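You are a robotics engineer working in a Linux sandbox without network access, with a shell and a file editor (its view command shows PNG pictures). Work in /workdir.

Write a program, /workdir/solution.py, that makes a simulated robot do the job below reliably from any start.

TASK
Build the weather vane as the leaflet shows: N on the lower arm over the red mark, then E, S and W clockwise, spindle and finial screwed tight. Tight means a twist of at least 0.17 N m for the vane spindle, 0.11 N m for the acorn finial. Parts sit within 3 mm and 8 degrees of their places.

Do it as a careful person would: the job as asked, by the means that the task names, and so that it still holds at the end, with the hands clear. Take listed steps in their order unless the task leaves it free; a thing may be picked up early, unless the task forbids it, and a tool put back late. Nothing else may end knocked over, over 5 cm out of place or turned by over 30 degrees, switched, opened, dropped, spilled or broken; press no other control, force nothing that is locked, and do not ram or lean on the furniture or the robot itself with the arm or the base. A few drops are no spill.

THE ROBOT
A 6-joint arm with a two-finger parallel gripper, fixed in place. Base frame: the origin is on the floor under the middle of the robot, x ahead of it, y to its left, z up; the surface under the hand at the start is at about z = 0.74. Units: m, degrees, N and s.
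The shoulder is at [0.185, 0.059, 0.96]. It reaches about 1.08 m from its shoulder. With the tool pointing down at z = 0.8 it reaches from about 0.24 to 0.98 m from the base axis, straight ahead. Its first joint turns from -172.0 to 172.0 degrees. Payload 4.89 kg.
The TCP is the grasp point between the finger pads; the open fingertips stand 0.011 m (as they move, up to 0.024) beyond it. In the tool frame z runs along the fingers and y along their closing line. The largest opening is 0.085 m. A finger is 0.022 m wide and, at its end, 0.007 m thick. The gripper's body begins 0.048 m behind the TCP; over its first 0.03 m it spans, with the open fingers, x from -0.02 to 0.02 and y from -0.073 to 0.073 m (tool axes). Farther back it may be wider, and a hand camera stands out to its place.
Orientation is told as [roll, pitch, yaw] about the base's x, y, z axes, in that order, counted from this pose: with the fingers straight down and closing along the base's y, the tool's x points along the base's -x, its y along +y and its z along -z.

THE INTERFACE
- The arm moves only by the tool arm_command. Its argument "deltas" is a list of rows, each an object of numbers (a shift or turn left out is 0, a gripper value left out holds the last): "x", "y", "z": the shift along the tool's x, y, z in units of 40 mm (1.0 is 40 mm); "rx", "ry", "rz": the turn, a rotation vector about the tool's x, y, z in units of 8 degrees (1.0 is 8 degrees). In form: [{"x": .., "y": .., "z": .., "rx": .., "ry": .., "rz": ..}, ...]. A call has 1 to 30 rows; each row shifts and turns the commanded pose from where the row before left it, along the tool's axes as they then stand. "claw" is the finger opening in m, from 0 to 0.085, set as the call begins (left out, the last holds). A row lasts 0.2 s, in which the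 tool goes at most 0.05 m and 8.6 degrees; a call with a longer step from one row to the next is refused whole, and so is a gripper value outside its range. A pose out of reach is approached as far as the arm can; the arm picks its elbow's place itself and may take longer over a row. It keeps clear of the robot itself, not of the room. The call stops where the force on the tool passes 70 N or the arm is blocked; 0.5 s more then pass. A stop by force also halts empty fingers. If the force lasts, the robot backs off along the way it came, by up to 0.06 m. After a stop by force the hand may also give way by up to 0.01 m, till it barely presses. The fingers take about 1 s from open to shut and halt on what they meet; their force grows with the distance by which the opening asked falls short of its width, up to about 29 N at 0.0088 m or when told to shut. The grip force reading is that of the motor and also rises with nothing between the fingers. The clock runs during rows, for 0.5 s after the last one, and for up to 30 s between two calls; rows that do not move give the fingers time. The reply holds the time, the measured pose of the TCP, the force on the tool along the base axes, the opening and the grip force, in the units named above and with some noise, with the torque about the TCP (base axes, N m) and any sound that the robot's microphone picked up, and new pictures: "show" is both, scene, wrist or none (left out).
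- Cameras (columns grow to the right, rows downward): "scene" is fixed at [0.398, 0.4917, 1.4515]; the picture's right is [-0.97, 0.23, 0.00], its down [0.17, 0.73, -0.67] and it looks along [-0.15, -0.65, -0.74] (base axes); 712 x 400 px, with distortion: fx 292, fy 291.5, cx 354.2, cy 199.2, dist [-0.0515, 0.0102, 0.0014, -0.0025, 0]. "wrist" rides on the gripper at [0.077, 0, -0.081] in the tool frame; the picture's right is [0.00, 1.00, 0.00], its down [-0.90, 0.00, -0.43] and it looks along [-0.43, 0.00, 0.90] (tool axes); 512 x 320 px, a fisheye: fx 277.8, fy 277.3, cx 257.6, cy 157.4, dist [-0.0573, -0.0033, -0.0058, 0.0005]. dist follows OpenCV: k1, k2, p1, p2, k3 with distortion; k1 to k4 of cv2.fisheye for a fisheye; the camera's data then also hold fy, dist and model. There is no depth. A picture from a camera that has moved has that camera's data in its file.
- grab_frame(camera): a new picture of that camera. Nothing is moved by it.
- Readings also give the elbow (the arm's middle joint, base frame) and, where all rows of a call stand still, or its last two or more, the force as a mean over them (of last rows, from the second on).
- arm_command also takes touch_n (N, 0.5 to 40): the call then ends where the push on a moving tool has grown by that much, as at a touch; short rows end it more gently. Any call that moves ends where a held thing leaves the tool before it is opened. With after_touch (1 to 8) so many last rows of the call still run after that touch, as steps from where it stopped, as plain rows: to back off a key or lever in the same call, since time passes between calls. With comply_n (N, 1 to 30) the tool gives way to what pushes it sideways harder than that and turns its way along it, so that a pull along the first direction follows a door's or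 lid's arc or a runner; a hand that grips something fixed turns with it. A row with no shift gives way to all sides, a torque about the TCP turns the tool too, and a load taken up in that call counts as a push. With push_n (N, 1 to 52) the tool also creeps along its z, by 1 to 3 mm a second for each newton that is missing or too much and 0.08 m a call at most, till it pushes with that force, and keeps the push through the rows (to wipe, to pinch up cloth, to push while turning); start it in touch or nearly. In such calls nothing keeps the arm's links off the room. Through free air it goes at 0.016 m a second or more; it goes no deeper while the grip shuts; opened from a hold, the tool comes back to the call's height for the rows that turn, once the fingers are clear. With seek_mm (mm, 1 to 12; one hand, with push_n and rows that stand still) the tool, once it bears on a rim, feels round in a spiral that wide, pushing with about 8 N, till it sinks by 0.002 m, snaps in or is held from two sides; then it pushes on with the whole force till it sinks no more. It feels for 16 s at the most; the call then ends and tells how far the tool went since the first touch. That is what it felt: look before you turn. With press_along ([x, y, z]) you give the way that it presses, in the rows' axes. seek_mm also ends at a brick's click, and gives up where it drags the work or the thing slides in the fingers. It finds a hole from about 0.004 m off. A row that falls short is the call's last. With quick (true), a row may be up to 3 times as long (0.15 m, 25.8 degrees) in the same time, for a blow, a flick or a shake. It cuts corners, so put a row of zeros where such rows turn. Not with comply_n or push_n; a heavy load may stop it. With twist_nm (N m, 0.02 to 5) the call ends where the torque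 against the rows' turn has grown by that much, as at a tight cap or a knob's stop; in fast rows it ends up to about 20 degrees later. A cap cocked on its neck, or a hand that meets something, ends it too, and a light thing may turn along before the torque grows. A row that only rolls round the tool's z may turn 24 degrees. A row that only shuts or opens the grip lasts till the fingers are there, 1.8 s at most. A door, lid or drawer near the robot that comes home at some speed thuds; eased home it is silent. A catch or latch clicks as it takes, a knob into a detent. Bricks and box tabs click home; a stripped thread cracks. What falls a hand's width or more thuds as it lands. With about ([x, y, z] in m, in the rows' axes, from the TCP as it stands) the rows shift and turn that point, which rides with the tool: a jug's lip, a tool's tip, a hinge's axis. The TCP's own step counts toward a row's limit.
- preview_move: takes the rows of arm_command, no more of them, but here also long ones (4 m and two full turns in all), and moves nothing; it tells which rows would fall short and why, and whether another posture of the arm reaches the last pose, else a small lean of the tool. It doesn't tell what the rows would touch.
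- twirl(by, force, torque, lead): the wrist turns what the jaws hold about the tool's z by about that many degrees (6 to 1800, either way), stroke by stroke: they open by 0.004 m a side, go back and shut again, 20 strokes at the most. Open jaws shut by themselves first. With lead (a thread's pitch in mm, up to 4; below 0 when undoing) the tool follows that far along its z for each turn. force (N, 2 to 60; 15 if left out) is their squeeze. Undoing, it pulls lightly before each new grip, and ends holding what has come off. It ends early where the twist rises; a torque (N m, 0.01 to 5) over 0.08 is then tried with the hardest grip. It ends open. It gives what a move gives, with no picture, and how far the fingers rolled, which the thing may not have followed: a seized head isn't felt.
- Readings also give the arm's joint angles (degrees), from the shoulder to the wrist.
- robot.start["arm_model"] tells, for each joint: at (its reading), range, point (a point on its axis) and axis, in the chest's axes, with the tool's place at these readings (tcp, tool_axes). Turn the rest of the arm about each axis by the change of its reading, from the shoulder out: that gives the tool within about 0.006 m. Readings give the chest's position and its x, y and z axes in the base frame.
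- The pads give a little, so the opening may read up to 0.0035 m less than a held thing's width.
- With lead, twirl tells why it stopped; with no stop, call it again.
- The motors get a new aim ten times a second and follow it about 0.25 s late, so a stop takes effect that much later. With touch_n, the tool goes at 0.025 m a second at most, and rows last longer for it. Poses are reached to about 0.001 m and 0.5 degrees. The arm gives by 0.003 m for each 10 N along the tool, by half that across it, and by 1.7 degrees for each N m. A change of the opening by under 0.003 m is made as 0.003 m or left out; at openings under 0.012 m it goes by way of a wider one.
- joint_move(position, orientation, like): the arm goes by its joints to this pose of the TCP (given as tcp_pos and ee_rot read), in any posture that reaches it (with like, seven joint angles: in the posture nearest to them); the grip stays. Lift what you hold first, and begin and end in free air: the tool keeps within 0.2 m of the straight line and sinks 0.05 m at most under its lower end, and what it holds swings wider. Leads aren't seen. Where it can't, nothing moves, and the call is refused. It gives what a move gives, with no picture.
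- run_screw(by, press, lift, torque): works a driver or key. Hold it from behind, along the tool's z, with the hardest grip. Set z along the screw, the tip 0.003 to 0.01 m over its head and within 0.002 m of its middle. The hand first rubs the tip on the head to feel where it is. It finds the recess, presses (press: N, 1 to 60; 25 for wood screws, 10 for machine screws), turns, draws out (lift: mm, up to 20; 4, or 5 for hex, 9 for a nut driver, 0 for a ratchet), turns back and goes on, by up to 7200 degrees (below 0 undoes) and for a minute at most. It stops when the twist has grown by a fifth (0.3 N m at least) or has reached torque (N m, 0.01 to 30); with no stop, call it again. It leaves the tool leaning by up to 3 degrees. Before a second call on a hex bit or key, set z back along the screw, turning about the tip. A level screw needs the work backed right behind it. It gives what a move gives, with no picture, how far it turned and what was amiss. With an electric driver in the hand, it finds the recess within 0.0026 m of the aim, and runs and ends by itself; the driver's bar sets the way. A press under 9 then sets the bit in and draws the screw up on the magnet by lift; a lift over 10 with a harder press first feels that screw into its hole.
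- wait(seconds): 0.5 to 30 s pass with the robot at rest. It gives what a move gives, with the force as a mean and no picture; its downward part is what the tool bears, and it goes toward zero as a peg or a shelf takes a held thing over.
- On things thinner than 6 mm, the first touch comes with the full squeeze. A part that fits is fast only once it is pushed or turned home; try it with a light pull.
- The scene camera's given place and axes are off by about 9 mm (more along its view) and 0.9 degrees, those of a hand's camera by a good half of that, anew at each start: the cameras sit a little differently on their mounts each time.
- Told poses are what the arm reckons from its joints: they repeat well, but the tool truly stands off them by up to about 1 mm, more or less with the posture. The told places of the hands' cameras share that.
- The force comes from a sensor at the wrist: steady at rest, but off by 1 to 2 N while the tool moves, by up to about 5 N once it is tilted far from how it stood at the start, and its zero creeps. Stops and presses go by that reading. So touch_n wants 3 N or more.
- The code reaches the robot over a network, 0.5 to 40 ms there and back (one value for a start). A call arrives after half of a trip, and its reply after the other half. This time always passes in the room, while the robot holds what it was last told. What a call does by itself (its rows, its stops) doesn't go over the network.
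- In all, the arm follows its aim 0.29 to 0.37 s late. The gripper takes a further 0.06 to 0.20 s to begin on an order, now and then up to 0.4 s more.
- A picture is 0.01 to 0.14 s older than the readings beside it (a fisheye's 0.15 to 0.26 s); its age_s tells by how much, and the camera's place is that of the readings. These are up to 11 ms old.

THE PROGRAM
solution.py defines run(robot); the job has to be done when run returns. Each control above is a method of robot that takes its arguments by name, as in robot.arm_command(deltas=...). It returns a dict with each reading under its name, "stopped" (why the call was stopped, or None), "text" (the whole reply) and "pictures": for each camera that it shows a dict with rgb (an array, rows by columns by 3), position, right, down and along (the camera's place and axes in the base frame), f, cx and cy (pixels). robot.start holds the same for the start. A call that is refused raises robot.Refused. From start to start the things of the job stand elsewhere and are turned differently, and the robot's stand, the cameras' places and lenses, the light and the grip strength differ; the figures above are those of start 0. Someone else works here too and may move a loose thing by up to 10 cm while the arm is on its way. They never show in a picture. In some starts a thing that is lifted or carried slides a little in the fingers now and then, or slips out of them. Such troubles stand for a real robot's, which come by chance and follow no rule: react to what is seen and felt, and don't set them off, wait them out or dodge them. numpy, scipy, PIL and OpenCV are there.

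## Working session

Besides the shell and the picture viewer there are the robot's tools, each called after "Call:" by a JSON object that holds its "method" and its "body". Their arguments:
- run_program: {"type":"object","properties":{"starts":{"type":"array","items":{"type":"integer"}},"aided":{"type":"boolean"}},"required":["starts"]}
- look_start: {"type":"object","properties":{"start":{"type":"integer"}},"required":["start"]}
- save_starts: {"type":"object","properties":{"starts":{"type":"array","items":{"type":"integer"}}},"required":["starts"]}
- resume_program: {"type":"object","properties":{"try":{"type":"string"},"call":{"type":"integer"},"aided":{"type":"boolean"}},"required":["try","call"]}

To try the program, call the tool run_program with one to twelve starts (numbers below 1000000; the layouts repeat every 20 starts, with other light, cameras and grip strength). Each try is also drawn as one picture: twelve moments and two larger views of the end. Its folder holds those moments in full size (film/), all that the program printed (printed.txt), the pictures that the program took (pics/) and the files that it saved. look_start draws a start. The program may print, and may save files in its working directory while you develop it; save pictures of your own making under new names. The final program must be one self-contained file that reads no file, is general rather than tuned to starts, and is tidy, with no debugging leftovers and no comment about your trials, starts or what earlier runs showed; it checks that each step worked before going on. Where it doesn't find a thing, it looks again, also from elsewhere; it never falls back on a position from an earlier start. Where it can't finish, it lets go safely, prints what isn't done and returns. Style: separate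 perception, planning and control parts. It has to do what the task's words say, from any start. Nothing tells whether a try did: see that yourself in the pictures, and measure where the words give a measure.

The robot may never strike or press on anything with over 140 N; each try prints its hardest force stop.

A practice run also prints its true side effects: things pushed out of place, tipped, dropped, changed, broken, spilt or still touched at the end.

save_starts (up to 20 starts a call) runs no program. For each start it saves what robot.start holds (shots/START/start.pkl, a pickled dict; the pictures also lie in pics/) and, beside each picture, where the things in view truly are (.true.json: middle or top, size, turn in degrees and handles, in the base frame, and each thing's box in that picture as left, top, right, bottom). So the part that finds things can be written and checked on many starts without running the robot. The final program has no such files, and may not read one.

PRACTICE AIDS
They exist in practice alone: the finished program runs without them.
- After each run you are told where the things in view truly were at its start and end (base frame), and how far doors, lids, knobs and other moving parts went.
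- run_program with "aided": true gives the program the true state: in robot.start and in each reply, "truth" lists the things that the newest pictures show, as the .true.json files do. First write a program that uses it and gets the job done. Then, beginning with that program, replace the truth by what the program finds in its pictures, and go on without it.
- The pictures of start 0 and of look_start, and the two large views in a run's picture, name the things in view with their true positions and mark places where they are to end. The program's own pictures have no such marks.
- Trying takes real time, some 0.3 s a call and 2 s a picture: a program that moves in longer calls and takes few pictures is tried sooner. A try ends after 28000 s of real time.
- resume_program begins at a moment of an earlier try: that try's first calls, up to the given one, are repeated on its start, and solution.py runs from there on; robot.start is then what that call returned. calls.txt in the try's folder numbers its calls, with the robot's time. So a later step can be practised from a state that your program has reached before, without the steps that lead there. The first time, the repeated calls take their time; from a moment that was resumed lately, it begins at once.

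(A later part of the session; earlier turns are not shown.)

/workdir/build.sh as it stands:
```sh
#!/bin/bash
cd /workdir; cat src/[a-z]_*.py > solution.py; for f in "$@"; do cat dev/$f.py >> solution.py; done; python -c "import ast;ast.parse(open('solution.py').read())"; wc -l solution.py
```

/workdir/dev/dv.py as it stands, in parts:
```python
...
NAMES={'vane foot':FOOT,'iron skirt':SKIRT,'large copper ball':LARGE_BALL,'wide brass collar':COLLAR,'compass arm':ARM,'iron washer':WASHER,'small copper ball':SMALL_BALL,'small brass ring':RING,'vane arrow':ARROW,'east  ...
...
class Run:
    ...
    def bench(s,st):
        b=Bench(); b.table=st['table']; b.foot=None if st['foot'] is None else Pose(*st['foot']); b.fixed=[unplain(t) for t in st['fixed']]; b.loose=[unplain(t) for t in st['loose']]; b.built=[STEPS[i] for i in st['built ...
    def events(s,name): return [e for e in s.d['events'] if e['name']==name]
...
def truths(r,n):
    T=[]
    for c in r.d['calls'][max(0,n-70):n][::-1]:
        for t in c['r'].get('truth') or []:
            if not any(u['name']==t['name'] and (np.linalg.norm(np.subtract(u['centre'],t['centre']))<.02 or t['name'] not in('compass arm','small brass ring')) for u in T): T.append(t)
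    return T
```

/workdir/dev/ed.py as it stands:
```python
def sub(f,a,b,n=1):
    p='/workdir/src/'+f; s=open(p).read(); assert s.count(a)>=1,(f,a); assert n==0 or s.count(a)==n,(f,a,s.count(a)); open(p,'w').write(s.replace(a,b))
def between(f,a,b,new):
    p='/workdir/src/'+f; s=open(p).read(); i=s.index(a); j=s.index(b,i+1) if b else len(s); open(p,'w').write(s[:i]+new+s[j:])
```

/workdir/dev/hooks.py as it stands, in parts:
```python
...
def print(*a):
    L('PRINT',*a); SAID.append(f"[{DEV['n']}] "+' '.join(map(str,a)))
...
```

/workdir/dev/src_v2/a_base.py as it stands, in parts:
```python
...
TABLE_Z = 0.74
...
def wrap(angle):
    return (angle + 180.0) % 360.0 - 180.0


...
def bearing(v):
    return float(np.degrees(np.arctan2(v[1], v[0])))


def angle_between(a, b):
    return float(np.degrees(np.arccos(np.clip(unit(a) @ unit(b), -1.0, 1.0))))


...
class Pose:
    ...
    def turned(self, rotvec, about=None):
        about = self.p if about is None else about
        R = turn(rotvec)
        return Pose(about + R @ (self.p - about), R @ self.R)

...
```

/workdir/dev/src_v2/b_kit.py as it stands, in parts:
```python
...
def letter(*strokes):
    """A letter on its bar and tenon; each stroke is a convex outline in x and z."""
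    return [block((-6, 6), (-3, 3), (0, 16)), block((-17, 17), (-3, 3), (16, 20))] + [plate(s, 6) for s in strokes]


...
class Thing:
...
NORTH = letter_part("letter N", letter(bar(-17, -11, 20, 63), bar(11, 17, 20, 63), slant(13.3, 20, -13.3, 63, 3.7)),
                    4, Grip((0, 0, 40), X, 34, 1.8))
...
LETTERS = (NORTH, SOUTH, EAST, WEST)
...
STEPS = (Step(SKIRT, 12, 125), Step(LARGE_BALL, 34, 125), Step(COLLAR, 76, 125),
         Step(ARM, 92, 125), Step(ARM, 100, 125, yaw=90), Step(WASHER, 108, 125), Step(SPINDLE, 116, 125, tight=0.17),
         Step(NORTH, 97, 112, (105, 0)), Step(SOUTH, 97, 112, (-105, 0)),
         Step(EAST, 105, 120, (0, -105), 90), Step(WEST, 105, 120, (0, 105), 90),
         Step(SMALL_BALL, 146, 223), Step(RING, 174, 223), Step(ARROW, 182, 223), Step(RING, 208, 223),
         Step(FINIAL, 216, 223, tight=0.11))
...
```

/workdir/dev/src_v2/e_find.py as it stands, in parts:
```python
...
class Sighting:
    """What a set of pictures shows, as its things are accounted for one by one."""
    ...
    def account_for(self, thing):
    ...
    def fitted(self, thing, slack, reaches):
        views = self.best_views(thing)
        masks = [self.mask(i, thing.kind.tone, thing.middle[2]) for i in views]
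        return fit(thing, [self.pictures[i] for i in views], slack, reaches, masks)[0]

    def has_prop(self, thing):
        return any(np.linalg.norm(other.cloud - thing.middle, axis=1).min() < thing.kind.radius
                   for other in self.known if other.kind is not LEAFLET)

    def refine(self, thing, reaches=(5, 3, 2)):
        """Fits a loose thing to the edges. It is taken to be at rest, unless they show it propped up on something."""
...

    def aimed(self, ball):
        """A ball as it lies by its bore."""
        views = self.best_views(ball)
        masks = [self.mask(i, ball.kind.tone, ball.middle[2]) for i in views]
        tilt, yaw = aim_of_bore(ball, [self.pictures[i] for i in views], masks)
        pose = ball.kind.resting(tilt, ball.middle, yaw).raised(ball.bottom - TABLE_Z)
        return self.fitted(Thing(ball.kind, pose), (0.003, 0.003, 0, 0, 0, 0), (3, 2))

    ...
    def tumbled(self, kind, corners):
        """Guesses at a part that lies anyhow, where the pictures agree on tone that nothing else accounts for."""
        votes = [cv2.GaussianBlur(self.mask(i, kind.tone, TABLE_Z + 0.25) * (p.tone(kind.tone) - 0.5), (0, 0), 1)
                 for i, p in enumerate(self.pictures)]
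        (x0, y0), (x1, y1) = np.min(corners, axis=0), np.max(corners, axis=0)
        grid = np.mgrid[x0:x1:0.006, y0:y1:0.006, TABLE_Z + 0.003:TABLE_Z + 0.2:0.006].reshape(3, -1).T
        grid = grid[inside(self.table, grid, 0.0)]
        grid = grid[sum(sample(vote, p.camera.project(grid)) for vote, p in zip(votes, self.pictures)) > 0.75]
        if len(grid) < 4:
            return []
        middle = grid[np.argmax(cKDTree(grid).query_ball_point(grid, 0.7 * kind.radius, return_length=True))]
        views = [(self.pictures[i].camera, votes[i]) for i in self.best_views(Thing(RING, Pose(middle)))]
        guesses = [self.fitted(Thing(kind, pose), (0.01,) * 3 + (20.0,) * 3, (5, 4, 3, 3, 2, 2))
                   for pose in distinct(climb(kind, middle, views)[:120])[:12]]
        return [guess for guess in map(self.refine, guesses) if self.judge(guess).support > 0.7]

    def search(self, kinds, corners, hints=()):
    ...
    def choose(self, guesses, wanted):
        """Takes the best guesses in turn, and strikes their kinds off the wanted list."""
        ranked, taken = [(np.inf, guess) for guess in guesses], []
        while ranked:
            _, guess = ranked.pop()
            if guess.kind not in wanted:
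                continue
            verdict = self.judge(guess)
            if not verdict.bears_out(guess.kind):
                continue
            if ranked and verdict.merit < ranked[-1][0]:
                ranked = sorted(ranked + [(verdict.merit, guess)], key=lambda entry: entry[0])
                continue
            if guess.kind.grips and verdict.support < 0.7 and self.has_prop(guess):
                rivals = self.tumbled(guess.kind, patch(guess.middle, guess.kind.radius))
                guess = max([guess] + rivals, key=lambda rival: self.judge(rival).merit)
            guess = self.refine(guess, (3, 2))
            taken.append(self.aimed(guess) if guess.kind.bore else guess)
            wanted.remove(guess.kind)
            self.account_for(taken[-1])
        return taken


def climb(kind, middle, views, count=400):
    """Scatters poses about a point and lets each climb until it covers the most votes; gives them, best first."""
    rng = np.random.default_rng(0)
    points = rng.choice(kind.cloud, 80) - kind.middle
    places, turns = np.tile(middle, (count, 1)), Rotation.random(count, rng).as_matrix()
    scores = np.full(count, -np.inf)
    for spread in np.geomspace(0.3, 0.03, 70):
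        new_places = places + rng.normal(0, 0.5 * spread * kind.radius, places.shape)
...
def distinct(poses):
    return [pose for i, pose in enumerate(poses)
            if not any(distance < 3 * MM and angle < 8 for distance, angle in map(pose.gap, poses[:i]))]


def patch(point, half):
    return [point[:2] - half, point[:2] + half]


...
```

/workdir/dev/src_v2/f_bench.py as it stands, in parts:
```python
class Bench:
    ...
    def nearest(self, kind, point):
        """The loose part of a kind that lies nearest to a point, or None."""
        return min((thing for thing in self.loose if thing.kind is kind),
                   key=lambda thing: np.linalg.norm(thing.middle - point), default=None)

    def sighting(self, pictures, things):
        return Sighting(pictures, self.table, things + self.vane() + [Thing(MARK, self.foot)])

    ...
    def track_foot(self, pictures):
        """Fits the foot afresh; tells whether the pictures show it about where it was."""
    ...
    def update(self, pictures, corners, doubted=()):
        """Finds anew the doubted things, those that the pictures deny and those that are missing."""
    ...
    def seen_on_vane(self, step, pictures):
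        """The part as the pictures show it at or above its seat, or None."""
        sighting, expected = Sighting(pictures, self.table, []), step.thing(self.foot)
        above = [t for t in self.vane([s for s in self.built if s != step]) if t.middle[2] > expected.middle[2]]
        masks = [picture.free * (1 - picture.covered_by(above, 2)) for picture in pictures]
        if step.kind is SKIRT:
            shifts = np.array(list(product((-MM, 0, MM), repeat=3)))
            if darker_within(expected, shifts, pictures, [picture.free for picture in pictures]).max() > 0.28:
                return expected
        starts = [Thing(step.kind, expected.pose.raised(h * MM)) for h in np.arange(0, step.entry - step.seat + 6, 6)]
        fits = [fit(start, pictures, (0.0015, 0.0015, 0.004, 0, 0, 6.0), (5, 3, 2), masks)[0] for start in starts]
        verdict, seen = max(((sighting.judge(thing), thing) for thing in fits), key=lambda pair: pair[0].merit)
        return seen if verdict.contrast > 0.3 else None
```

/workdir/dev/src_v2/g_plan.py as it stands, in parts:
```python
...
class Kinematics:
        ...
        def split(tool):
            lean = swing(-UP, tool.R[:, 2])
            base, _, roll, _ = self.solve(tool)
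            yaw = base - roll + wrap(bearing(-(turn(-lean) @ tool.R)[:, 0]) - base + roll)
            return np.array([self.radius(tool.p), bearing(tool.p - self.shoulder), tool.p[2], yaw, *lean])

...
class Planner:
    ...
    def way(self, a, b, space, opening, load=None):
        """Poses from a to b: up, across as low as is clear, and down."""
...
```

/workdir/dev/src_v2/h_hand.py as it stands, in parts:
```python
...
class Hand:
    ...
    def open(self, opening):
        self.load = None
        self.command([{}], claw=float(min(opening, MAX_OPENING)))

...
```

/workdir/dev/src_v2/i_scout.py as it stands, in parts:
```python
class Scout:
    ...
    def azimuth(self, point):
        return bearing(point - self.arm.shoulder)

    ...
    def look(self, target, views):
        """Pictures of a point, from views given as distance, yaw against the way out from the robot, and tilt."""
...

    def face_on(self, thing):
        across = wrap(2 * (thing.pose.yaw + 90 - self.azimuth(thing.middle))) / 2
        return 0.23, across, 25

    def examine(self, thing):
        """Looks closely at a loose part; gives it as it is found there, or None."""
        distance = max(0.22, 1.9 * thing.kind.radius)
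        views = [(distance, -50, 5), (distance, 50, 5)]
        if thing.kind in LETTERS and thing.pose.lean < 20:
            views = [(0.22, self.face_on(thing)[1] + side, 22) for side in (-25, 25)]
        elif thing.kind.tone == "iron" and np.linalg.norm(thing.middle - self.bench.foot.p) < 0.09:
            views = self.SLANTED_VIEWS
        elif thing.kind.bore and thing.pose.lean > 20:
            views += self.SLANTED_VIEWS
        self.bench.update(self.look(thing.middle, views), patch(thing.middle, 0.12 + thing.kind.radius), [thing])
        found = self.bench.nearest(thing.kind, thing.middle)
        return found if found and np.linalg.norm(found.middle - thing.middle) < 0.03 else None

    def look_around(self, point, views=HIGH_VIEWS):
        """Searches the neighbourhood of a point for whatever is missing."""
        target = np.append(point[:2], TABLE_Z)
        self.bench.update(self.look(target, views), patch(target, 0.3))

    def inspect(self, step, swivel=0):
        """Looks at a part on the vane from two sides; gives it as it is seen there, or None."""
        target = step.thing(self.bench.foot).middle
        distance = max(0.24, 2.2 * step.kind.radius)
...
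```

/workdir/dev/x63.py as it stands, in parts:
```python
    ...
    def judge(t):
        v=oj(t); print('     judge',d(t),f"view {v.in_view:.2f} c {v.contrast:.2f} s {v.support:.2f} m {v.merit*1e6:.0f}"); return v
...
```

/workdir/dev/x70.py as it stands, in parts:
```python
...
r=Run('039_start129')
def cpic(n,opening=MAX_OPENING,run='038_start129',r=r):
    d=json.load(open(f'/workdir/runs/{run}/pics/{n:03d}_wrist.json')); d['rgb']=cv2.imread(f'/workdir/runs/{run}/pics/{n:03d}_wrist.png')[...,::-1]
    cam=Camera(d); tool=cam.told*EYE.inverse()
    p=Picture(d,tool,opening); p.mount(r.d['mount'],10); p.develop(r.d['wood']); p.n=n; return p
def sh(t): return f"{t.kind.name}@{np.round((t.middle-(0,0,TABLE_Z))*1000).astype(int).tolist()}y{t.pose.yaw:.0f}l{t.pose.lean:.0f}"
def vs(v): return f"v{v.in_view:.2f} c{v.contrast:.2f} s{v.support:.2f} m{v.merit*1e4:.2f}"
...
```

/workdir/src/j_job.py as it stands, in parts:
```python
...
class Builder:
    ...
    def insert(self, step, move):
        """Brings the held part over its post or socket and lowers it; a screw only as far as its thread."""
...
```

```bash
cd /workdir; export OMP_NUM_THREADS=1; cat dev/ed.py; cat dev/x63.py; cat dev/mkresume.py; cat dev/resume.py | head -40
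cat > dev/x73.py <<'E'
exec(open('/workdir/dev/x70.py').read().split("if __name__")[0])
e=[e for e in r.events('complete') if e['args'][0]==7][0]
b=r.bench(e['state']); b.track_foot([cpic(n) for n in (383,385,387,389)])
N=b.nearest(NORTH,b.foot.p); b.loose.remove(N)
for ns in ((405,407,409),(411,413)):
    P=[cpic(n) for n in ns]; S=b.sighting(P,b.fixed+b.loose)
    for flip in (0,180):
        for a in range(0,360,30):
            t0=time.time()
            pose=N.pose.turned(N.pose.R[:,2]*flip,N.middle); pose=pose.turned(pose.R[:,1]*a,N.middle)
            g=S.refine(S.fitted(Thing(NORTH,pose),(0.01,)*3+(20.0,)*3,(5,4,3,3,2,2)))
            print(ns,flip,a,sh(g),vs(S.judge(g)),round(time.time()-t0,2))
E
python3 dev/x73.py
```

```text
def sub(f,a,b,n=1):
    p='/workdir/src/'+f; s=open(p).read(); assert s.count(a)>=1,(f,a); assert n==0 or s.count(a)==n,(f,a,s.count(a)); open(p,'w').write(s.replace(a,b))
def between(f,a,b,new):
    p='/workdir/src/'+f; s=open(p).read(); i=s.index(a); j=s.index(b,i+1) if b else len(s); open(p,'w').write(s[:i]+new+s[j:])
from dv import *
r=Run(sys.argv[1]); kind=KINDS[sys.argv[2]]; lo,hi=int(sys.argv[3]),int(sys.argv[4])
def d(t): return f"{t.kind.name}@{np.round((t.middle-[0,0,TABLE_Z])*1000)} y{t.pose.yaw:.0f} l{t.pose.lean:.0f}"
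ot=Sighting.tumbled; oc=climb
def tumbled(s,k,corners):
    if k is not kind: return ot(s,k,corners)
    oj=s.judge
    def judge(t):
        v=oj(t); print('     judge',d(t),f"view {v.in_view:.2f} c {v.contrast:.2f} s {v.support:.2f} m {v.merit*1e6:.0f}"); return v
    s.judge=judge; out=ot(s,k,corners); del s.judge; print('   tumbled ->',[d(t) for t in out]); return out
def climb(k,m,*a):
    if k is kind: print('   seed',np.round((m-[0,0,TABLE_Z])*1000),len(a[0]))
    return oc(k,m,*a)
Sighting.tumbled=tumbled
for e in r.events('update'):
    if lo<=e['args'][0][-1]<=hi:
        print('update',e['args'][0]); t=time.time(); b,P=r.update(e); print('  =>',[d(t) for t in b.loose if t.kind is kind],[k.name for k in b.missing()],round(time.time()-t,1))
# mkresume.py RUN STEP : dev/resume.py continues a run from the start of that step's complete()
from dv import *
import base64
r=Run(sys.argv[1]); e=[e for e in r.events('complete') if e['args'][0]==int(sys.argv[2])][int(os.environ.get('OCC',0))]
blob=base64.b64encode(pickle.dumps(dict(state=e['state'],mount=r.d['mount'],wood=r.d['wood'],start=r.d['start']))).decode()
open('/workdir/dev/resume.py','w').write(f'''

import base64
RES=pickle.loads(base64.b64decode("{blob}"))
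_K=Kinematics.__init__
Kinematics.__init__=lambda s,start:_K(s,RES['start'])
def _gb(self):
    K={{k.name:k for k in [s.kind for s in STEPS]+[FOOT,LEAFLET,*FIXTURES]}}; un=lambda t:Thing(K[t[0]],Pose(t[1],t[2])); st=RES['state']; b=self.bench
    b.table=st['table']; b.foot=Pose(*st['foot']); b.fixed=[un(t) for t in st['fixed']]; b.loose=[un(t) for t in st['loose']]; b.built=[STEPS[i] for i in st['built']]; b.facing=st['facing']
    self.mount_error=RES['mount']; self.wood=RES['wood']
Scout.get_bearings=_gb
_p=Builder.persist
def _persist(self,step):
    i=STEPS.index(step)
    if i>={sys.argv[3] if len(sys.argv)>3 else 99}: raise Trouble('dev end')
    if i>={int(sys.argv[2])}: _p(self,step)
Builder.persist=_persist
_st=Builder.straighten
Builder.straighten=lambda s,play:_st(s,play) if len(s.done)>={int(sys.argv[2])} else True
''')
print('resume at call',e['n'])


import base64
RES=pickle.loads(base64.b64decode("gASVYx0AAAAAAAB9lCiMBXN0YXRllH2UKIwFdGFibGWUjBZudW1weS5fY29yZS5tdWx0aWFycmF5lIwMX3JlY29uc3RydWN0lJOUjAVudW1weZSMB25kYXJyYXmUk5RLAIWUQwFilIeUUpQoSwFLG0sChpRoB4wFZHR5cGWUk5SMAmY4lImIh5RSlChLA4wBPJROTk5K/////0r/////SwB0lGKJQrABAADQRNjw9ErzPyCF61G4HsW/JlMFo5I68z8w3SQGgZXDvyh+jLlrCfM/oBov3SQGwb+O5PIf0m/xPwAEVg4tsp2/7snDQq1p8D/gUbgeheuhPyagibDh6ek/CFYOLbKdzz+CL0ymCkbpPwhWDi2ync8/MHctIR/04D8A30+Nl26Cv0DxY8xdS8g/vHSTGARW1r+IL0ymCkbFv+Slm8QgsOa/2LzjFB3Jxb+LbOf7qfHmvyhKe4MvTMa/hxbZzvdT578oSnuDL0zGv9v5fmq8dOe/2LzjFB3Jxb/Xo3A9Ctfnv2CC4seYu5a/TmIQWDm07L8Ab6MBvAViv/LSTWIQWO2/AM4ZUdobvD9mZmZmZmbwvzDEsS5uo8E/YhBYObTI8L/AhqdXyjLEPwrXo3A9CvG/UEmdgCbCxj8K16NwPQrxv5T2Bl+YTN0/tvP91Hjp8L/kg57Nqs/dPwwCK4cW2fC/5h2n6Egu8T8k2/l+arzcvzSAt0CC4vE/7FG4HoXr2b/aG3xhMlXyPxSuR+F6FNa/JlMFo5I68z+wR+F6FK7Hv9BE2PD0SvM/wJ8aL90kxr+UdJRijARmb290lGgGaAlLAIWUaAuHlFKUKEsBSwOFlGgTiUMYwfv1Q/gq3D8eMUsYAknZv83H9zYcrOc/lHSUYmgGaAlLAIWUaAuHlFKUKEsBSwNLA4aUaBOJQ0j4IPKL1E3rP2JrUIsisOA/lEwTmVwR3Dxqa1CLIrDgv/kg8ovUTes/DMGK8BaF1Ty1/2lI13PJvHtJOlDnf+C8AAAAAAAA8D+UdJRihpSMBWZpeGVklF2UKIwHbGVhZmxldJRoBmgJSwCFlGgLh5RSlChLAUsDhZRoE4lDGLk0pAn7mOU/j0AIvVwx3r8+1E8zMzPnP5R0lGJoBmgJSwCFlGgLh5RSlChLAUsDSwOGlGgTiUNI6OBwMn9U5r/LH6/RwOvmP20O2HAGvPc8zR+v0cDr5r/p4HAyf1Tmv8NAOHYwOty8B5ydTuUD5zwUxIjRwuz1vP///////+8/lHSUYoeUjAtsZXR0ZXIgcmFja5RoBmgJSwCFlGgLh5RSlChLAUsDhZRoE4lDGB+OybO8BuA/+JLpRTVZwb/U/eN6FK7nP5R0lGJoBmgJSwCFlGgLh5RSlChLAUsDSwOGlGgTiUNI5LtN+fi85r8dflEfIITmP8rSSlmaSaC8HH5RHyCE5r/ku035+Lzmv3Jq/Jx8naS841AfQS0U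qrx7llDMSYF5vPz//////+8/lHSUYoeUjAlwZWcgYmxvY2uUaAZoCUsAhZRoC4eUUpQoSwFLA4WUaBOJQxjJtWifhgjWPwllSWtN6eS/Eb7lehSu5z+UdJRiaAZoCUsAhZRoC4eUUpQoSwFLA0sDhpRoE4lDSCcBObH8v+O/y6Bkkpst6T+yqzyG4LCRvMugZJKbLem/JwE5sfy/478CUJA0mRSJvDIOOgoUyZS8vBOgqzC4eDwAAAAAAADwP5R0lGKHlIwGY3JhZGxllGgGaAlLAIWUaAuHlFKUKEsBSwOFlGgTiUMYMZvuDXiL5z8YwmwkApjRvwKY8HoUruc/lHSUYmgGaAlLAIWUaAuHlFKUKEsBSwNLA4aUaBOJQ0jXW4eGqmvqP8ThOcneDeK//VC3BIDJw7zE4TnJ3g3iP9hbh4aqa+o/15T0H54OrLy6z4/HY0vEPB0PraVnfaW8AAAAAAAA8D+UdJRih5RljAVsb29zZZRdlCiMEXNtYWxsIGNvcHBlciBiYWxslGgGaAlLAIWUaAuHlFKUKEsBSwOFlGgTiUMYTSC5Jw7O4D91kb+h35LmvwIe4noUruc/lHSUYmgGaAlLAIWUaAuHlFKUKEsBSwNLA4aUaBOJQ0iU2OEE6O7vP7mqQrB3h7A/GK3S0VxvFTy6qkKwd4ewv5TY4QTo7u8/VzCPpVetUjyD8ZFBfcPgu/xdoGiCuVK8AAAAAAAA8D+UdJRih5SMB3NwaW5kbGWUaAZoCUsAhZRoC4eUUpQoSwFLA4WUaBOJQxjzJKCuXEDQP1VUwIYW6+O/MqrfehSu5z+UdJRiaAZoCUsAhZRoC4eUUpQoSwFLA0sDhpRoE4lDSBAvt/Mfse8/YdpbXjO4wb/xc3puIrtgvGDaW14zuME/ES+38x+x7z/hCMt2uQGyPCgXZdJSmX+8Px0Wot7nsbwAAAAAAADwP5R0lGKHlIwMYWNvcm4gZmluaWFslGgGaAlLAIWUaAuHlFKUKEsBSwOFlGgTiUMYOGNLX5p1xT+6Tjd/Lzbav0mKXhHt++c/lHSUYmgGaAlLAIWUaAuHlFKUKEsBSwNLA4aUaBOJQ0ggy1OqB0fqv2paXgryzbG/dzDLlC8g4j/HMd1oCEPiP9P6N76Mnrm/CqIaP+MU6j+eO8CZ2CcsPIs+oiXwwu8/0GJPTNQyvz+UdJRih5SMEHNtYWxsIGJyYXNzIHJpbmeUaAZoCUsAhZRoC4eUUpQoSwFLA4WUaBOJQxgFSBuzrNq9Px3A0GlsUuK/33/gehSu5z+UdJRiaAZoCUsAhZRoC4eUUpQoSwFLA0sDhpRoE4lDSAZndmML/e8/JeSuEQyBmz9tF4F5uBpvPCXkrhEMgZu/Bmd2Ywv97z/i9qK9VxB0PBQLZNLtA268grXJRW15dLwAAAAAAADwP5R0lGKHlGiMaAZoCUsAhZRoC4eUUpQoSwFLA4WUaBOJQxjW3NKmQYTSPwQJYmdmeti/NvniehSu5z+UdJRiaAZoCUsAhZRoC4eUUpQoSwFLA0sDhpRoE4lDSIzZK8PG/u8/qM315aaykT9cPpXmWMtyPKnN9eWmspG/jNkrw8b+7z9bLWe0QgFNPAryI1SWunK8csar4GOZT7wAAAAAAADwP5R0lGKHlIwIbGV0dGVyIFeUaAZoCUsAhZRoC4eUUpQoSwFLA4WUaBOJQxgXPQWZIHXeP5KzCUWUdMS/1FgT2c735z+UdJRiaAZoCUsAhZRoC4eUUpQoSwFLA0sDhpRoE4lDSHkP5jJwkua/JA+evMOu5j9rH/0fXJCPvCMPnrzDrua/eQ/mMnCS5r9o9sv17MqnPPlpqWEPmZY8q39dhUxgpjwAAAAAAADwP5R0lGKHlIwIbGV0dGVyIE6UaAZoCUsAhZRoC4eUUpQoSwFLA4WUaBOJQxiXz/jD/tHgP56DBWUQS7y/6qcV2c735z+UdJRiaAZoCUsAhZRoC4eUUpQoSwFLA0sDhpRoE4lDSPSnF4Anvea/ffeuIvGD5j9Tm0FuNGG3PHz3riLxg+a/9acXgCe95r+yDy3OJRWQvIKMcSqhkas8bUOm16BOs7wAAAAAAADwP5R0lGKHlIwIbGV0dGVyIEWUaAZoCUsAhZRoC4eUUpQoSwFLA4WUaBOJQxjFmaWM5mniP/8YezaQWq+/9vQW2c735z+UdJRiaAZoCUsAhZRoC4eUUpQoSwFLA0sDhpRoE4lDSAowumIpxea/rUblBdh75j/64BMlzFTGPK1G5QXYe+a/CjC6YinF5r/XiGGC5kKzvJOe0eA8P7I87WmYqQ6Lxrz////////vP5R0lGKHlIwIbGV0dGVyIFOUaAZoCUsAhZRoC4eUUpQoSwFLA4WUaBOJQxiTGJYz2kjb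P1ZG4cV1v8q/RCcU2c735z+UdJRiaAZoCUsAhZRoC4eUUpQoSwFLA0sDhpRoE4lDSGMgf3N0Yea/3lHH6xnf5j9s82O8hOq8PN9Rx+sZ3+a/YyB/c3Rh5r9eC1Ru5WI7PK9ceEveTLQ8cfaela2XtLwAAAAAAADwP5R0lGKHlIwKdmFuZSBhcnJvd5RoBmgJSwCFlGgLh5RSlChLAUsDhZRoE4lDGJGmAryizsM/zp1VlMsq6b+uR+F6FK7nP5R0lGJoBmgJSwCFlGgLh5RSlChLAUsDSwOGlGgTiUNIRh8IHbEoqT9AOwWUGvbvvwAAAAAAAAAAQDsFlBr27z9GHwgdsSipPwAAAAAAAAAAAAAAAAAAAAAAAAAAAAAAAP7//////+8/lHSUYoeUZYwFYnVpbHSUXZQoSwBLAUsCSwNLBGWMBmZhY2luZ5RHwGDMHW8SgFp1jAVtb3VudJRoBmgJSwCFlGgLh5RSlChLAUsGhZRoE4lDMI/1wB1YHnm/fXgs7y3nbj86Xtrlb+J1P4VTliONNd6/ymCwKdBO1L8JTTKKHmjRv5R0lGKMBHdvb2SUaAZoCUsAhZRoC4eUUpQoSwFLA4WUaBCMAmY0lImIh5RSlChLA2gUTk5OSv////9K/////0sAdJRiiUMM6eWPPwAAgD/TVjw/lHSUYowFc3RhcnSUfZQojAdzdG9wcGVklE6MBHRleHSUWF8BAABjbG9jazogMC4wCnRjcF9wb3M6IFswLjE4NTgsIC0wLjU2OSwgMS4wNjJdCmVlX3JvdDogWzAuMCwgMC4wLCAwLjBdCmNvbnRhY3RfZm9yY2U6IFswLjAsIDAuMCwgMC4wXQpmdF90b3JxdWU6IFswLjAsIDAuMCwgMC4wXQp3aWR0aDogMC4wODUyCmdyYXNwX2ZvcmNlOiAwLjAKam9pbnQgYW5nbGVzOiBbLTkwLjgsIDExLjEsIDAuMCwgODkuNiwgMTAwLjcsIDkwLjAsIC05MC44XQplbGJvdzogWzAuMDY2MiwgLTAuMDgyMSwgMS4zNzY5XQpjaGVzdCBwb3NpdGlvbjogWy0wLjAsIDAuMDAwMSwgMC45NTk5XQpjaGVzdCBheGVzOiBbWzEuMCwgMC4wLCAwLjBdLCBbMC4wLCAxLjAsIDAuMF0sIFswLjAsIDAuMCwgMS4wXV2UjAVjbG9ja5RHAAAAAAAAAACMB3RjcF9wb3OUXZQoRz/HyEtdzGPxR7/iNT987ZFoRz/w/fO2RaHLZYwGZWVfcm90lF2UKEcAAAAAAAAAAEcAAAAAAAAAAEcAAAAAAAAAAGWMDWNvbnRhY3RfZm9yY2WUXZQoRwAAAAAAAAAARwAAAAAAAAAARwAAAAAAAAAAZYwJZnRfdG9ycXVllF2UKEcAAAAAAAAAAEcAAAAAAAAAAEcAAAAAAAAAAGWMBXdpZHRolEc/tc+qzZ6D5IwLZ3Jhc3BfZm9yY2WURwAAAAAAAAAAjAxqb2ludCBhbmdsZXOUXZQoR8BWszMzMzMzR0AmMzMzMzMzRwAAAAAAAAAAR0BWZmZmZmZmR0BZLMzMzMzNR0BWgAAAAAAAR8BWszMzMzMzZYwFZWxib3eUXZQoRz+w8nuy/sVtR7+1BIFvAGjcRz/2B8hLXcxkZYwOY2hlc3QgcG9zaXRpb26UXZQoR4AAAAAAAAAARz8aNuLrHEMtRz/ut4A0bcXWZYwKY2hlc3QgYXhlc5RdlChdlChHP/AAAAAAAABHAAAAAAAAAABHAAAAAAAAAABlXZQoRwAAAAAAAAAARz/wAAAAAAAARwAAAAAAAAAAZV2UKEcAAAAAAAAAAEcAAAAAAAAAAEc/8AAAAAAAAGVljAV0cnV0aJRdlCh9lCiMBG5hbWWUjAl2YW5lIGZvb3SUjAZjZW50cmWUXZQoRz/cGJN0vGp/R7/ZeNT987ZGRz/psi0OVgQZZYwEc2l6ZZRdlChHP8FocrAgxJxHP8FocrAgxJxHP8AgxJul41RljAN5YXeUR8A/AAAAAAAAjAR0aWx0lEsAjApmb290X3RvcF96lF2UKEc/564UeuFHrkc/664UeuFHrmV1fZQoaiABAACMCmlyb24gc2tpcnSUaiIBAABdlChHP9Z2yLQ5WBBHv9LxqfvnbItHP+gIMSbpeNVlaiQBAABdlChHP6qfvnbItDlHP6qfvnbItDlHP5aHKwIMSbplaiYBAABHwGRgAAAAAABqJwEAAEsAaigBAABdlChHP+euFHrhR65HP+hiTdLxqfxldX2UKGogAQAAjBFsYXJnZSBjb3BwZXIgYmFsbJRqIgEAAF2UKEc/zjU/fO2RaEe/5jU/fO2RaEc/6FocrAgxJ2VqJAEAAF2UKEc/qJN0vGp++kc/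qJN0vGp++kc/pYEGJN0vG2VqJgEAAEdAXUAAAAAAAGonAQAASwBqKAEAAF2UKEc/564UeuFHrkc/6QYk3S8aoGV1fZQoaiABAACMEXdpZGUgYnJhc3MgY29sbGFylGoiAQAAXZQoRz/F41P3ztkXR7/hFocrAgxKRz/n752yLQ5WZWokAQAAXZQoRz+dsi0OVgQZRz+dsi0OVgQZRz+OuFHrhR64ZWomAQAAR0BYgAAAAAAAaicBAABLAGooAQAAXZQoRz/nrhR64UeuRz/oKPXCj1wpZXV9lChqIAEAAIwLY29tcGFzcyBhcm2UaiIBAABdlChHP+Vwo9cKPXFHv84UeuFHrhRHP+gAAAAAAABlaiQBAABdlChHP82yLQ5WBBlHP5aHKwIMSbpHP5R64UeuFHtlaiYBAABHwGHgAAAAAABqJwEAAEsAaigBAABdlChHP+euFHrhR65HP+hR64UeuFJldX2UKGogAQAAjAtjb21wYXNzIGFybZRqIgEAAF2UKEc/5crAgxJumEe/1ocrAgxJukc/6FHrhR64UmVqJAEAAF2UKEc/zbItDlYEGUc/locrAgxJukc/lHrhR64Ue2VqJgEAAEdAQoAAAAAAAGonAQAASwVqKAEAAF2UKEc/564UeuFHrkc/6PXCj1wo9mV1fZQoaiABAACMC2lyb24gd2FzaGVylGoiAQAAXZQoRz/gan752yLRR7/hYEGJN0vHRz/nztkWhysCZWokAQAAXZQoRz+gYk3S8an8Rz+gYk3S8an8Rz+AYk3S8an8ZWomAQAAR8BVwAAAAAAAaicBAABLAGooAQAAXZQoRz/nrhR64UeuRz/n752yLQ5WZXV9lChqIAEAAIwRc21hbGwgY29wcGVyIGJhbGyUaiIBAABdlChHP+DEm6XjU/hHv+aXjU/fO2RHP+ggxJul41RlaiQBAABdlChHP6BiTdLxqfxHP6BiTdLxqfxHP5ysCDEm6XllaiYBAABHQFRAAAAAAABqJwEAAEsAaigBAABdlChHP+euFHrhR65HP+iTdLxqfvpldX2UKGogAQAAjBBzbWFsbCBicmFzcyByaW5nlGoiAQAAXZQoRz/SfvnbItDlR7/YcrAgxJumRz/nztkWhysCZWokAQAAXZQoRz+UeuFHrhR7Rz+UeuFHrhR7Rz+AYk3S8an8ZWomAQAARwAAAAAAAAAAaicBAABLAGooAQAAXZQoRz/nrhR64UeuRz/n752yLQ5WZXV9lChqIAEAAIwKdmFuZSBhcnJvd5RqIgEAAF2UKEc/1N0vGp++d0e/4RaHKwIMSkc/6JN0vGp++mVqJAEAAF2UKEc/0IMSbpeNUEc/lHrhR64Ue0c/rKwIMSbpeWVqJgEAAEdAYIAAAAAAAGonAQAASwBqKAEAAF2UKEc/564UeuFHrkc/6XjU/fO2RmV1fZQoaiABAACMEHNtYWxsIGJyYXNzIHJpbmeUaiIBAABdlChHP72yLQ5WBBlHv+JN0vGp++dHP+fO2RaHKwJlaiQBAABdlChHP5R64UeuFHtHP5R64UeuFHtHP4BiTdLxqfxlaiYBAABHQFxAAAAAAABqJwEAAEsAaigBAABdlChHP+euFHrhR65HP+fvnbItDlZldX2UKGogAQAAjAtlYXN0IGxldHRlcpRqIgEAAF2UKEc/4mZmZmZmZke/r752yLQ5WEc/6PXCj1wo9mVqJAEAAF2UKEc/oWhysCDEnEc/eJN0vGp++kc/sCDEm6XjVGVqJgEAAEfAYOAAAAAAAGonAQAASwBqKAEAAF2UKEc/5/fO2RaHK0c/6fvnbItDlmV1fZQoaiABAACMDG5vcnRoIGxldHRlcpRqIgEAAF2UKEc/4MzMzMzMzUe/vGp++dsi0Uc/6PXCj1wo9mVqJAEAAF2UKEc/oWhysCDEnEc/eJN0vGp++kc/sCDEm6XjVGVqJgEAAEfAYOAAAAAAAGonAQAASwBqKAEAAF2UKEc/5/fO2RaHK0c/6fvnbItDlmV1fZQoaiABAACMC3dlc3QgbGV0dGVylGoiAQAAXZQoRz/eZmZmZmZmR7/EeuFHrhR7Rz/o9cKPXCj2ZWokAQAAXZQoRz+pFocrAgxKRz94k3S8an76Rz+wIMSbpeNUZWomAQAAR8Bg4AAAAAAAaicBAABLAGooAQAAXZQoRz/n987ZFocrRz/p++dsi0OWZXV9lChqIAEAAIwMc291dGggbGV0dGVylGoiAQAAXZQoRz/bMzMzMzMzR7/K4UeuFHrhRz/o9cKPXCj2ZWokAQAAXZQoRz+haHKwIMScRz94k3S8an76Rz+wIMSbpeNUZWomAQAAR8Bg4AAAAAAAaicBAABLAGooAQAAXZQoRz/n987ZFocrRz/p++ds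i0OWZXV9lChqIAEAAIwMdmFuZSBzcGluZGxllGoiAQAAXZQoRz/QMSbpeNT+R7/j52yLQ5WBRz/paHKwIMScZWokAQAAXZQoRz+Yk3S8an76Rz+Yk3S8an76Rz+7ZFocrAgxZWomAQAAR8BfAAAAAAAAaicBAABLAGooAQAAXZQoRz/nrhR64UeuRz/rGp++dsi0ZXVljAlhcm1fbW9kZWyUfZQojAJhdJRdlChHwFa0euFHrhRHQCYuFHrhR65HAAAAAAAAAABHQFZnCj1wo9dHQFkuuFHrhR9HQFaAAAAAAABHwFax64UeuFJljAVyYW5nZZRdlChdlChHwGVAAAAAAABHQGVAAAAAAABlXZQoR8BXwAAAAAAAR0BcAAAAAAAAZV2UKEcAAAAAAAAAAEcAAAAAAAAAAGVdlChHQAAAAAAAAABHQGSAAAAAAABlXZQoR8BQgAAAAAAAR0BxEAAAAAAAZV2UKEfAZUAAAAAAAEdAZUAAAAAAAGVdlChHwGXgAAAAAABHQGXgAAAAAABlZYwFcG9pbnSUXZQoXZQoRz+uuFHrhR64RwAAAAAAAAAARwAAAAAAAAAAZV2UKEc/yVgQYk3S8ke/YGJN0vGp/EcAAAAAAAAAAGVdlChHP8lYEGJN0vJHv2BiTdLxqfxHAAAAAAAAAABlXZQoRz+w2ETQE6kqR7+08NhE0BOpRz/ascQyyleoZV2UKEc/ruy/sVtXP0e/3eNT987ZF0c/1gdfb9If82VdlChHP8f5ckdFOO9Hv94A0bcXWOJHP9YHX2/SH/NlXZQoRz/Hy5I6Kcd6R7/iM5wOvt+kRz/PRTjvNNahZWWMBGF4aXOUXZQoXZQoRwAAAAAAAAAARwAAAAAAAAAARz/wAAAAAAAAZV2UKEc/7/8uSOinHke/jRTjvNNahkcAAAAAAAAAAGVdlChHAAAAAAAAAABHAAAAAAAAAABHAAAAAAAAAABlXZQoRz/v/y5I6KceR7+NFOO801qGRwAAAAAAAAAAZV2UKEe/7/8uSOinHkc/jRTjvNNahkcAAAAAAAAAAGVdlChHP40U47zTWoZHP+//Lkjopx5Hvzo24uscQy1lXZQoRwAAAAAAAAAAR786NuLrHEMtR7/wAAAAAAAAZWWMBnNsaWRlc5RdlCiJiYmJiYmJZYwDdGNwlF2UKEc/x8uSOinHeke/4jRtxdY4hkc/uinHeaa1C2WMCXRvb2xfYXhlc5RdlChdlChHv/AAAAAAAABHP0OpKjBVMmFHAAAAAAAAAABlXZQoRz9DqSowVTJhRz/wAAAAAAAAR786NuLrHEMtZV2UKEcAAAAAAAAAAEe/Ojbi6xxDLUe/8AAAAAAAAGVldXV1Lg=="))
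_K=Kinematics.__init__
Kinematics.__init__=lambda s,start:_K(s,RES['start'])
def _gb(self):
    K={k.name:k for k in [s.kind for s in STEPS]+[FOOT,LEAFLET,*FIXTURES]}; un=lambda t:Thing(K[t[0]],Pose(t[1],t[2])); st=RES['state']; b=self.bench
    b.table=st['table']; b.foot=Pose(*st['foot']); b.fixed=[un(t) for t in st['fixed']]; b.loose=[un(t) for t in st['loose']]; b.built=[STEPS[i] for i in st['built']]; b.facing=st['facing']
    self.mount_error=RES['mount']; self.wood=RES['wood']
Scout.get_bearings=_gb
_p=Builder.persist
def _persist(self,step):
    i=STEPS.index(step)
    if i>=7: raise Trouble('dev end')
    if i>=5: _p(self,step)
Builder.persist=_persist
_st=Builder.straighten
Builder.straighten=lambda s,play:_st(s,play) if len(s.done)>=5 else True
(405, 407, 409) 0 0 letter N@[753, -144, 43]y-135l41 v1.00 c0.54 s0.61 m1.32 0.1
(405, 407, 409) 0 30 letter N@[757, -140, 43]y-141l64 v1.00 c0.53 s0.56 m0.90 0.05
(405, 407, 409) 0 60 letter N@[755, -142, 41]y-146l80 v1.00 c0.54 s0.51 m0.90 0.05
(405, 407, 409) 0 90 letter N@[757, -140, 41]y47l111 v1.00 c0.54 s0.59 m1.14 0.05
(405, 407, 409) 0 120 letter N@[757, -140, 41]y47l111 v1.00 c0.54 s0.59 m1.09 0.06
(405, 407, 409) 0 150 letter N@[757, -140, 40]y47l112 v1.00 c0.54 s0.59 m1.20 0.05
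(405, 407, 409) 0 180 letter N@[756, -141, 40]y42l156 v1.00 c0.53 s0.49 m1.47 0.04
(405, 407, 409) 0 210 letter N@[757, -140, 38]y41l144 v1.00 c0.53 s0.54 m1.31 0.04
(405, 407, 409) 0 240 letter N@[754, -143, 41]y-72l90 v1.00 c0.56 s0.67 m1.91 0.04
(405, 407, 409) 0 270 letter N@[754, -143, 42]y-85l90 v1.00 c0.57 s0.67 m1.96 0.04
(405, 407, 409) 0 300 letter N@[754, -143, 41]y-101l89 v1.00 c0.56 s0.67 m1.89 0.04
(405, 407, 409) 0 330 letter N@[753, -144, 42]y-136l46 v1.00 c0.54 s0.60 m1.31 0.04
(405, 407, 409) 180 0 letter N@[764, -133, 41]y41l37 v1.00 c0.51 s0.60 m0.86 0.04
(405, 407, 409) 180 30 letter N@[753, -144, 42]y44l45 v1.00 c0.55 s0.56 m1.32 0.04
(405, 407, 409) 180 60 letter N@[754, -142, 41]y71l89 v1.00 c0.57 s0.70 m2.07 0.04
(405, 407, 409) 180 90 letter N@[754, -143, 41]y69l89 v1.00 c0.57 s0.70 m1.99 0.04
(405, 407, 409) 180 120 letter N@[754, -143, 41]y86l89 v1.00 c0.57 s0.69 m2.00 0.04
(405, 407, 409) 180 150 letter N@[757, -140, 40]y-139l145 v1.00 c0.52 s0.52 m1.16 0.04
(405, 407, 409) 180 180 letter N@[757, -140, 39]y-139l145 v1.00 c0.52 s0.51 m1.25 0.04
(405, 407, 409) 180 210 letter N@[756, -141, 41]y-135l122 v1.00 c0.56 s0.61 m1.54 0.04
(405, 407, 409) 180 240 letter N@[757, -140, 41]y-134l113 v1.00 c0.54 s0.60 m1.19 0.04
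(405, 407, 409) 180 270 letter N@[756, -141, 41]y-117l92 v1.00 c0.55 s0.55 m1.37 0.04
(405, 407, 409) 180 300 letter N@[755, -141, 44]y36l76 v1.00 c0.53 s0.57 m0.78 0.04
(405, 407, 409) 180 330 letter N@[757, -140, 46]y37l71 v1.00 c0.52 s0.61 m0.72 0.04
(411, 413) 0 0 letter N@[757, -140, 34]y-139l21 v1.00 c0.69 s0.72 m6.61 0.03
(411, 413) 0 30 letter N@[757, -140, 38]y-136l54 v1.00 c0.77 s0.69 m7.48 0.03
(411, 413) 0 60 letter N@[757, -140, 39]y-136l55 v1.00 c0.77 s0.70 m7.71 0.03
(411, 413) 0 90 letter N@[757, -140, 41]y39l113 v1.00 c0.80 s0.78 m8.74 0.03
(411, 413) 0 120 letter N@[757, -140, 41]y39l113 v1.00 c0.80 s0.78 m8.74 0.03
(411, 413) 0 150 letter N@[754, -142, 41]y39l115 v0.99 c0.75 s0.71 m7.42 0.03
(411, 413) 0 180 letter N@[756, -141, 39]y42l157 v1.00 c0.63 s0.73 m6.12 0.03
(411, 413) 0 210 letter N@[753, -144, 39]y43l141 v1.00 c0.67 s0.68 m6.10 0.03
(411, 413) 0 240 letter N@[754, -143, 41]y116l90 v1.00 c0.84 s0.95 m11.38 0.03
(411, 413) 0 270 letter N@[754, -143, 41]y119l90 v1.00 c0.84 s0.96 m11.40 0.03
(411, 413) 0 300 letter N@[754, -143, 41]y118l90 v1.00 c0.83 s0.95 m11.35 0.03
(411, 413) 0 330 letter N@[754, -143, 41]y-139l35 v1.00 c0.69 s0.79 m7.30 0.03
(411, 413) 180 0 letter N@[754, -142, 40]y42l0 v1.00 c0.59 s0.56 m3.74 0.03
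(411, 413) 180 30 letter N@[757, -140, 35]y41l22 v1.00 c0.64 s0.64 m5.45 0.03
(411, 413) 180 60 letter N@[754, -143, 40]y-34l90 v1.00 c0.84 s0.95 m11.42 0.03
(411, 413) 180 90 letter N@[754, -143, 40]y-33l90 v1.00 c0.84 s0.95 m11.45 0.03
(411, 413) 180 120 letter N@[754, -143, 40]y-35l90 v1.00 c0.84 s0.95 m11.42 0.03
(411, 413) 180 150 letter N@[763, -135, 38]y-137l127 v1.00 c0.64 s0.65 m5.24 0.03
(411, 413) 180 180 letter N@[754, -143, 42]y-138l179 v1.00 c0.61 s0.64 m4.37 0.03
(411, 413) 180 210 letter N@[756, -141, 41]y-140l123 v0.99 c0.78 s0.72 m7.76 0.03
(411, 413) 180 240 letter N@[758, -140, 41]y-141l115 v1.00 c0.80 s0.74 m8.23 0.03
(411, 413) 180 270 letter N@[754, -143, 41]y57l86 v0.98 c0.71 s0.77 m7.55 0.03
(411, 413) 180 300 letter N@[757, -140, 40]y44l62 v1.00 c0.75 s0.76 m7.80 0.03
(411, 413) 180 330 letter N@[757, -140, 40]y44l62 v1.00 c0.75 s0.76 m7.83 0.03
```

```bash
cd /workdir; export OMP_NUM_THREADS=1; python3 - <<'E'
import sys; sys.path.insert(0,'dev')
from ed import *
sub('e_find.py','''        guesses = [self.fitted(Thing(kind, pose), (0.01,) * 3 + (20.0,) * 3, (5, 4, 3, 3, 2, 2))
                   for pose in distinct(climb(kind, middle, views)[:120])[:12]]
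        return [guess for guess in map(self.refine, guesses) if self.judge(guess).support > 0.7]
''','''        guesses = [self.freely_fitted(Thing(kind, pose)) for pose in distinct(climb(kind, middle, views)[:120])[:12]]
        return [guess for guess in guesses if self.judge(guess).support > 0.7]

    def rolled(self, letter):
        """Guesses at a letter that has rolled over in its own plane, as onto its edge, facing either way."""
        pose, middle = letter.pose, letter.middle
        poses = [pose.turned(pose.R[:, 2] * flip, middle).turned(pose.R[:, 1] * roll, middle)
                 for flip in (0, 180) for roll in range(0, 360, 30)]
        return [self.freely_fitted(Thing(letter.kind, pose)) for pose in poses]
''')
sub('e_find.py','''    def aimed(self, ball):''','''    def freely_fitted(self, thing):
        return self.refine(self.fitted(thing, (0.01,) * 3 + (20.0,) * 3, (5, 4, 3, 3, 2, 2)))

    def aimed(self, ball):''')
sub('e_find.py','''            if guess.kind.grips and verdict.support < 0.7 and self.has_prop(guess):
                rivals = self.tumbled(guess.kind, patch(guess.middle, guess.kind.radius))
                guess = max([guess] + rivals, key=lambda rival: self.judge(rival).merit)
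            guess = self.refine(guess, (3, 2))
''','''            guess = self.refine(self.challenged(guess, verdict), (3, 2))
''')
sub('e_find.py','''            self.account_for(taken[-1])
        return taken
''','''            self.account_for(taken[-1])
        return taken

    def challenged(self, guess, verdict):
        """The guess, unless the part clearly lies otherwise in about the same place."""
        rivals = self.rolled(guess) if guess.kind in LETTERS else []
        if guess.kind.grips and verdict.support < 0.7 and self.has_prop(guess):
            rivals += self.tumbled(guess.kind, patch(guess.middle, guess.kind.radius))
        merits = [1.1 * verdict.merit] + [self.judge(rival).merit for rival in rivals]
        return [guess, *rivals][np.argmax(merits)]
''')
sub('f_bench.py','''        return seen if verdict.contrast > 0.3 else None''','''        return seen if verdict.contrast > 0.3 and (verdict.support > 0.45 or step.kind.round) else None''')
between('i_scout.py','    def face_on(self, thing):','    def look_around(','''    def face_on(self, thing):
        across = wrap(2 * (bearing(thing.pose.R[:, 1]) - self.azimuth(thing.middle))) / 2
        return 0.23, across, 25

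    def close_views(self, thing):
        if thing.kind in LETTERS and abs(thing.pose.R[2, 1]) < 0.5:
            return [(0.22, self.face_on(thing)[1] + side, 22) for side in (-25, 25)]
        if thing.kind.tone == "iron" and np.linalg.norm(thing.middle - self.bench.foot.p) < 0.09:
            return self.SLANTED_VIEWS
        views = [(max(0.22, 1.9 * thing.kind.radius), yaw, 5) for yaw in (-50, 50)]
        return [*views, *self.SLANTED_VIEWS] if thing.kind.bore and thing.pose.lean > 20 else views

    def examine(self, thing):
        """Looks closely at a loose part, and again if it lies another way up than was thought; gives it, or None."""
        pictures = []
        for _ in range(2):
            pictures += self.look(thing.middle, self.close_views(thing))
            self.bench.update(pictures, patch(thing.middle, 0.12 + thing.kind.radius), [thing])
            guess, thing = thing, self.bench.nearest(thing.kind, thing.middle)
            if not thing or np.linalg.norm(thing.middle - guess.middle) > 0.03:
                return None
            if thing.kind.round or angle_between(thing.pose.R[2], guess.pose.R[2]) < 20:
                break
        return thing

''')
E
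awk 'length>120' src/*; python3 dev/x70.py
cat > dev/x74.py <<'E'
exec(open('/workdir/dev/dv.py').read())
def sh(t): return f"{t.kind.name}@{np.round((t.middle-(0,0,TABLE_Z))*1000).astype(int).tolist()}y{t.pose.yaw:.0f}l{t.pose.lean:.0f}"
oc=Sighting.challenged; LOG=[]
def ch(s,g,v):
    t=time.time(); o=oc(s,g,v)
    if g.kind in LETTERS:
        LOG.append(time.time()-t)
        if o is not g:
            T=[u for u in TR if NAMES.get(u['name']) is g.kind]
            w=s.judge(o); print('  ',name,e['n'],len(s.pictures),sh(g),f's{v.support:.2f} ->',sh(o),f's{w.support:.2f} x{w.merit/v.merit:.2f}','| true',[(np.round((np.array(u['centre'])-(0,0,TABLE_Z))*1000).tolist(),u['yaw'],u['tilt']) for u in T],flush=True)
    return o
Sighting.challenged=ch
for name in sys.argv[1:]:
    r=Run(name)
    for e in r.events('update'):
        st=e['state']; have=[t[0] for t in st['loose']]+[STEPS[i].kind.name for i in st['built']]
        if all(k.name in have for k in LETTERS) and not (len(e['args'])>2 and any(u[0].startswith('letter ') and u[0]!='letter rack' for u in e['args'][2])): continue
        TR=truths(r,e['n']); r.update(e); r.cache.clear()
    print(name,len(LOG),np.round(np.mean(LOG),2),np.round(np.max(LOG),2),flush=True); LOG.clear()
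E
(timeout 500 python3 dev/x74.py 032_start74 032_start75 032_start76 032_start77 030_start66 030_start67 > dev/o1.txt 2>&1 & timeout 500 python3 dev/x74.py 032_start78 032_start79 032_start82 032_start83 030_start68 030_start69 > dev/o2.txt 2>&1; wait); cat dev/o1.txt dev/o2.txt
```

```text
True [ 0.54 -0.49  0.74]
letter N@[755, -138, 41]y-136l0
letter N@[754, -143, 41]y91l89 v1.00 c0.57 s0.69 m2.00
letter N@[754, -143, 40]y-33l90 v1.00 c0.84 s0.95 m11.44
032_start74 13 1.52 3.38
   032_start75 608 3 letter S@[610, -95, 35]y-141l19 s0.94 -> letter S@[612, -98, 47]y73l115 s0.92 x1.58 | true [([580.0, -275.0, 139.0], 131.0, 0)]
032_start75 29 1.51 3.35
032_start76 16 1.69 3.28
032_start77 12 1.41 3.08
030_start66 12 1.45 3.3
030_start67 9 1.29 3.07
032_start78 12 1.52 3.37
032_start79 14 1.45 3.6
032_start82 12 1.5 3.43
032_start83 12 1.41 2.98
030_start68 12 1.67 4.4
030_start69 12 1.45 3.33
Traceback (most recent call last):
  File "/workdir/dev/x70.py", line 21, in <module>
    s=b.seen_on_vane(STEPS[7],P); print(sh(s),vs(Sighting(P,b.table,[]).judge(s)))
                                        ~~^^^
  File "/workdir/dev/x70.py", line 8, in sh
    def sh(t): return f"{t.kind.name}@{np.round((t.middle-(0,0,TABLE_Z))*1000).astype(int).tolist()}y{t.pose.yaw:.0f}l{t.pose.lean:.0f}"
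                         ^^^^^^
AttributeError: 'NoneType' object has no attribute 'kind'
```

```bash
cd /workdir; export OMP_NUM_THREADS=1; awk 'NR>=335 && NR<=385 {printf "%d:%.1f ", $1, $2-p} {p=$2}' runs/038_start129/calls.txt; python3 - <<'E'
s=open('/workdir/dev/mkresume.py').read()
s=s.replace("blob=base64","st=e['state']; exec(os.environ.get('PATCH',''))\nblob=base64",1)
open('/workdir/dev/mkresume.py','w').write(s)
E
cd dev; PATCH="st['loose']=[t for t in st['loose'] if t[0]!='letter N']; st['built'].append(7); st['foot']=(st['foot'][0]*[0,0,1]+[0.537,-0.492,0],st['foot'][1])" python3 mkresume.py 039_start129 7 8; cd ..; ./build.sh hooks resume
```

```text
335:4.7 336:0.9 337:2.4 338:0.9 339:2.4 340:0.8 341:2.5 342:0.8 343:3.9 344:0.8 345:2.5 346:0.8 347:3.8 348:0.8 349:2.3 350:2.3 351:1.4 352:2.3 353:1.5 354:1.2 355:2.0 356:4.3 357:0.9 358:2.8 359:0.9 360:2.9 361:0.8 362:5.7 363:0.8 364:3.9 365:0.8 366:1.9 367:0.9 368:2.2 369:2.3 370:1.4 371:2.3 372:5.4 373:0.8 374:1.8 375:2.1 376:5.8 377:0.8 378:1.3 379:2.0 380:4.3 381:0.8 382:2.5 383:0.9 384:2.5 385:0.9 resume at call 296
2443 solution.py
```

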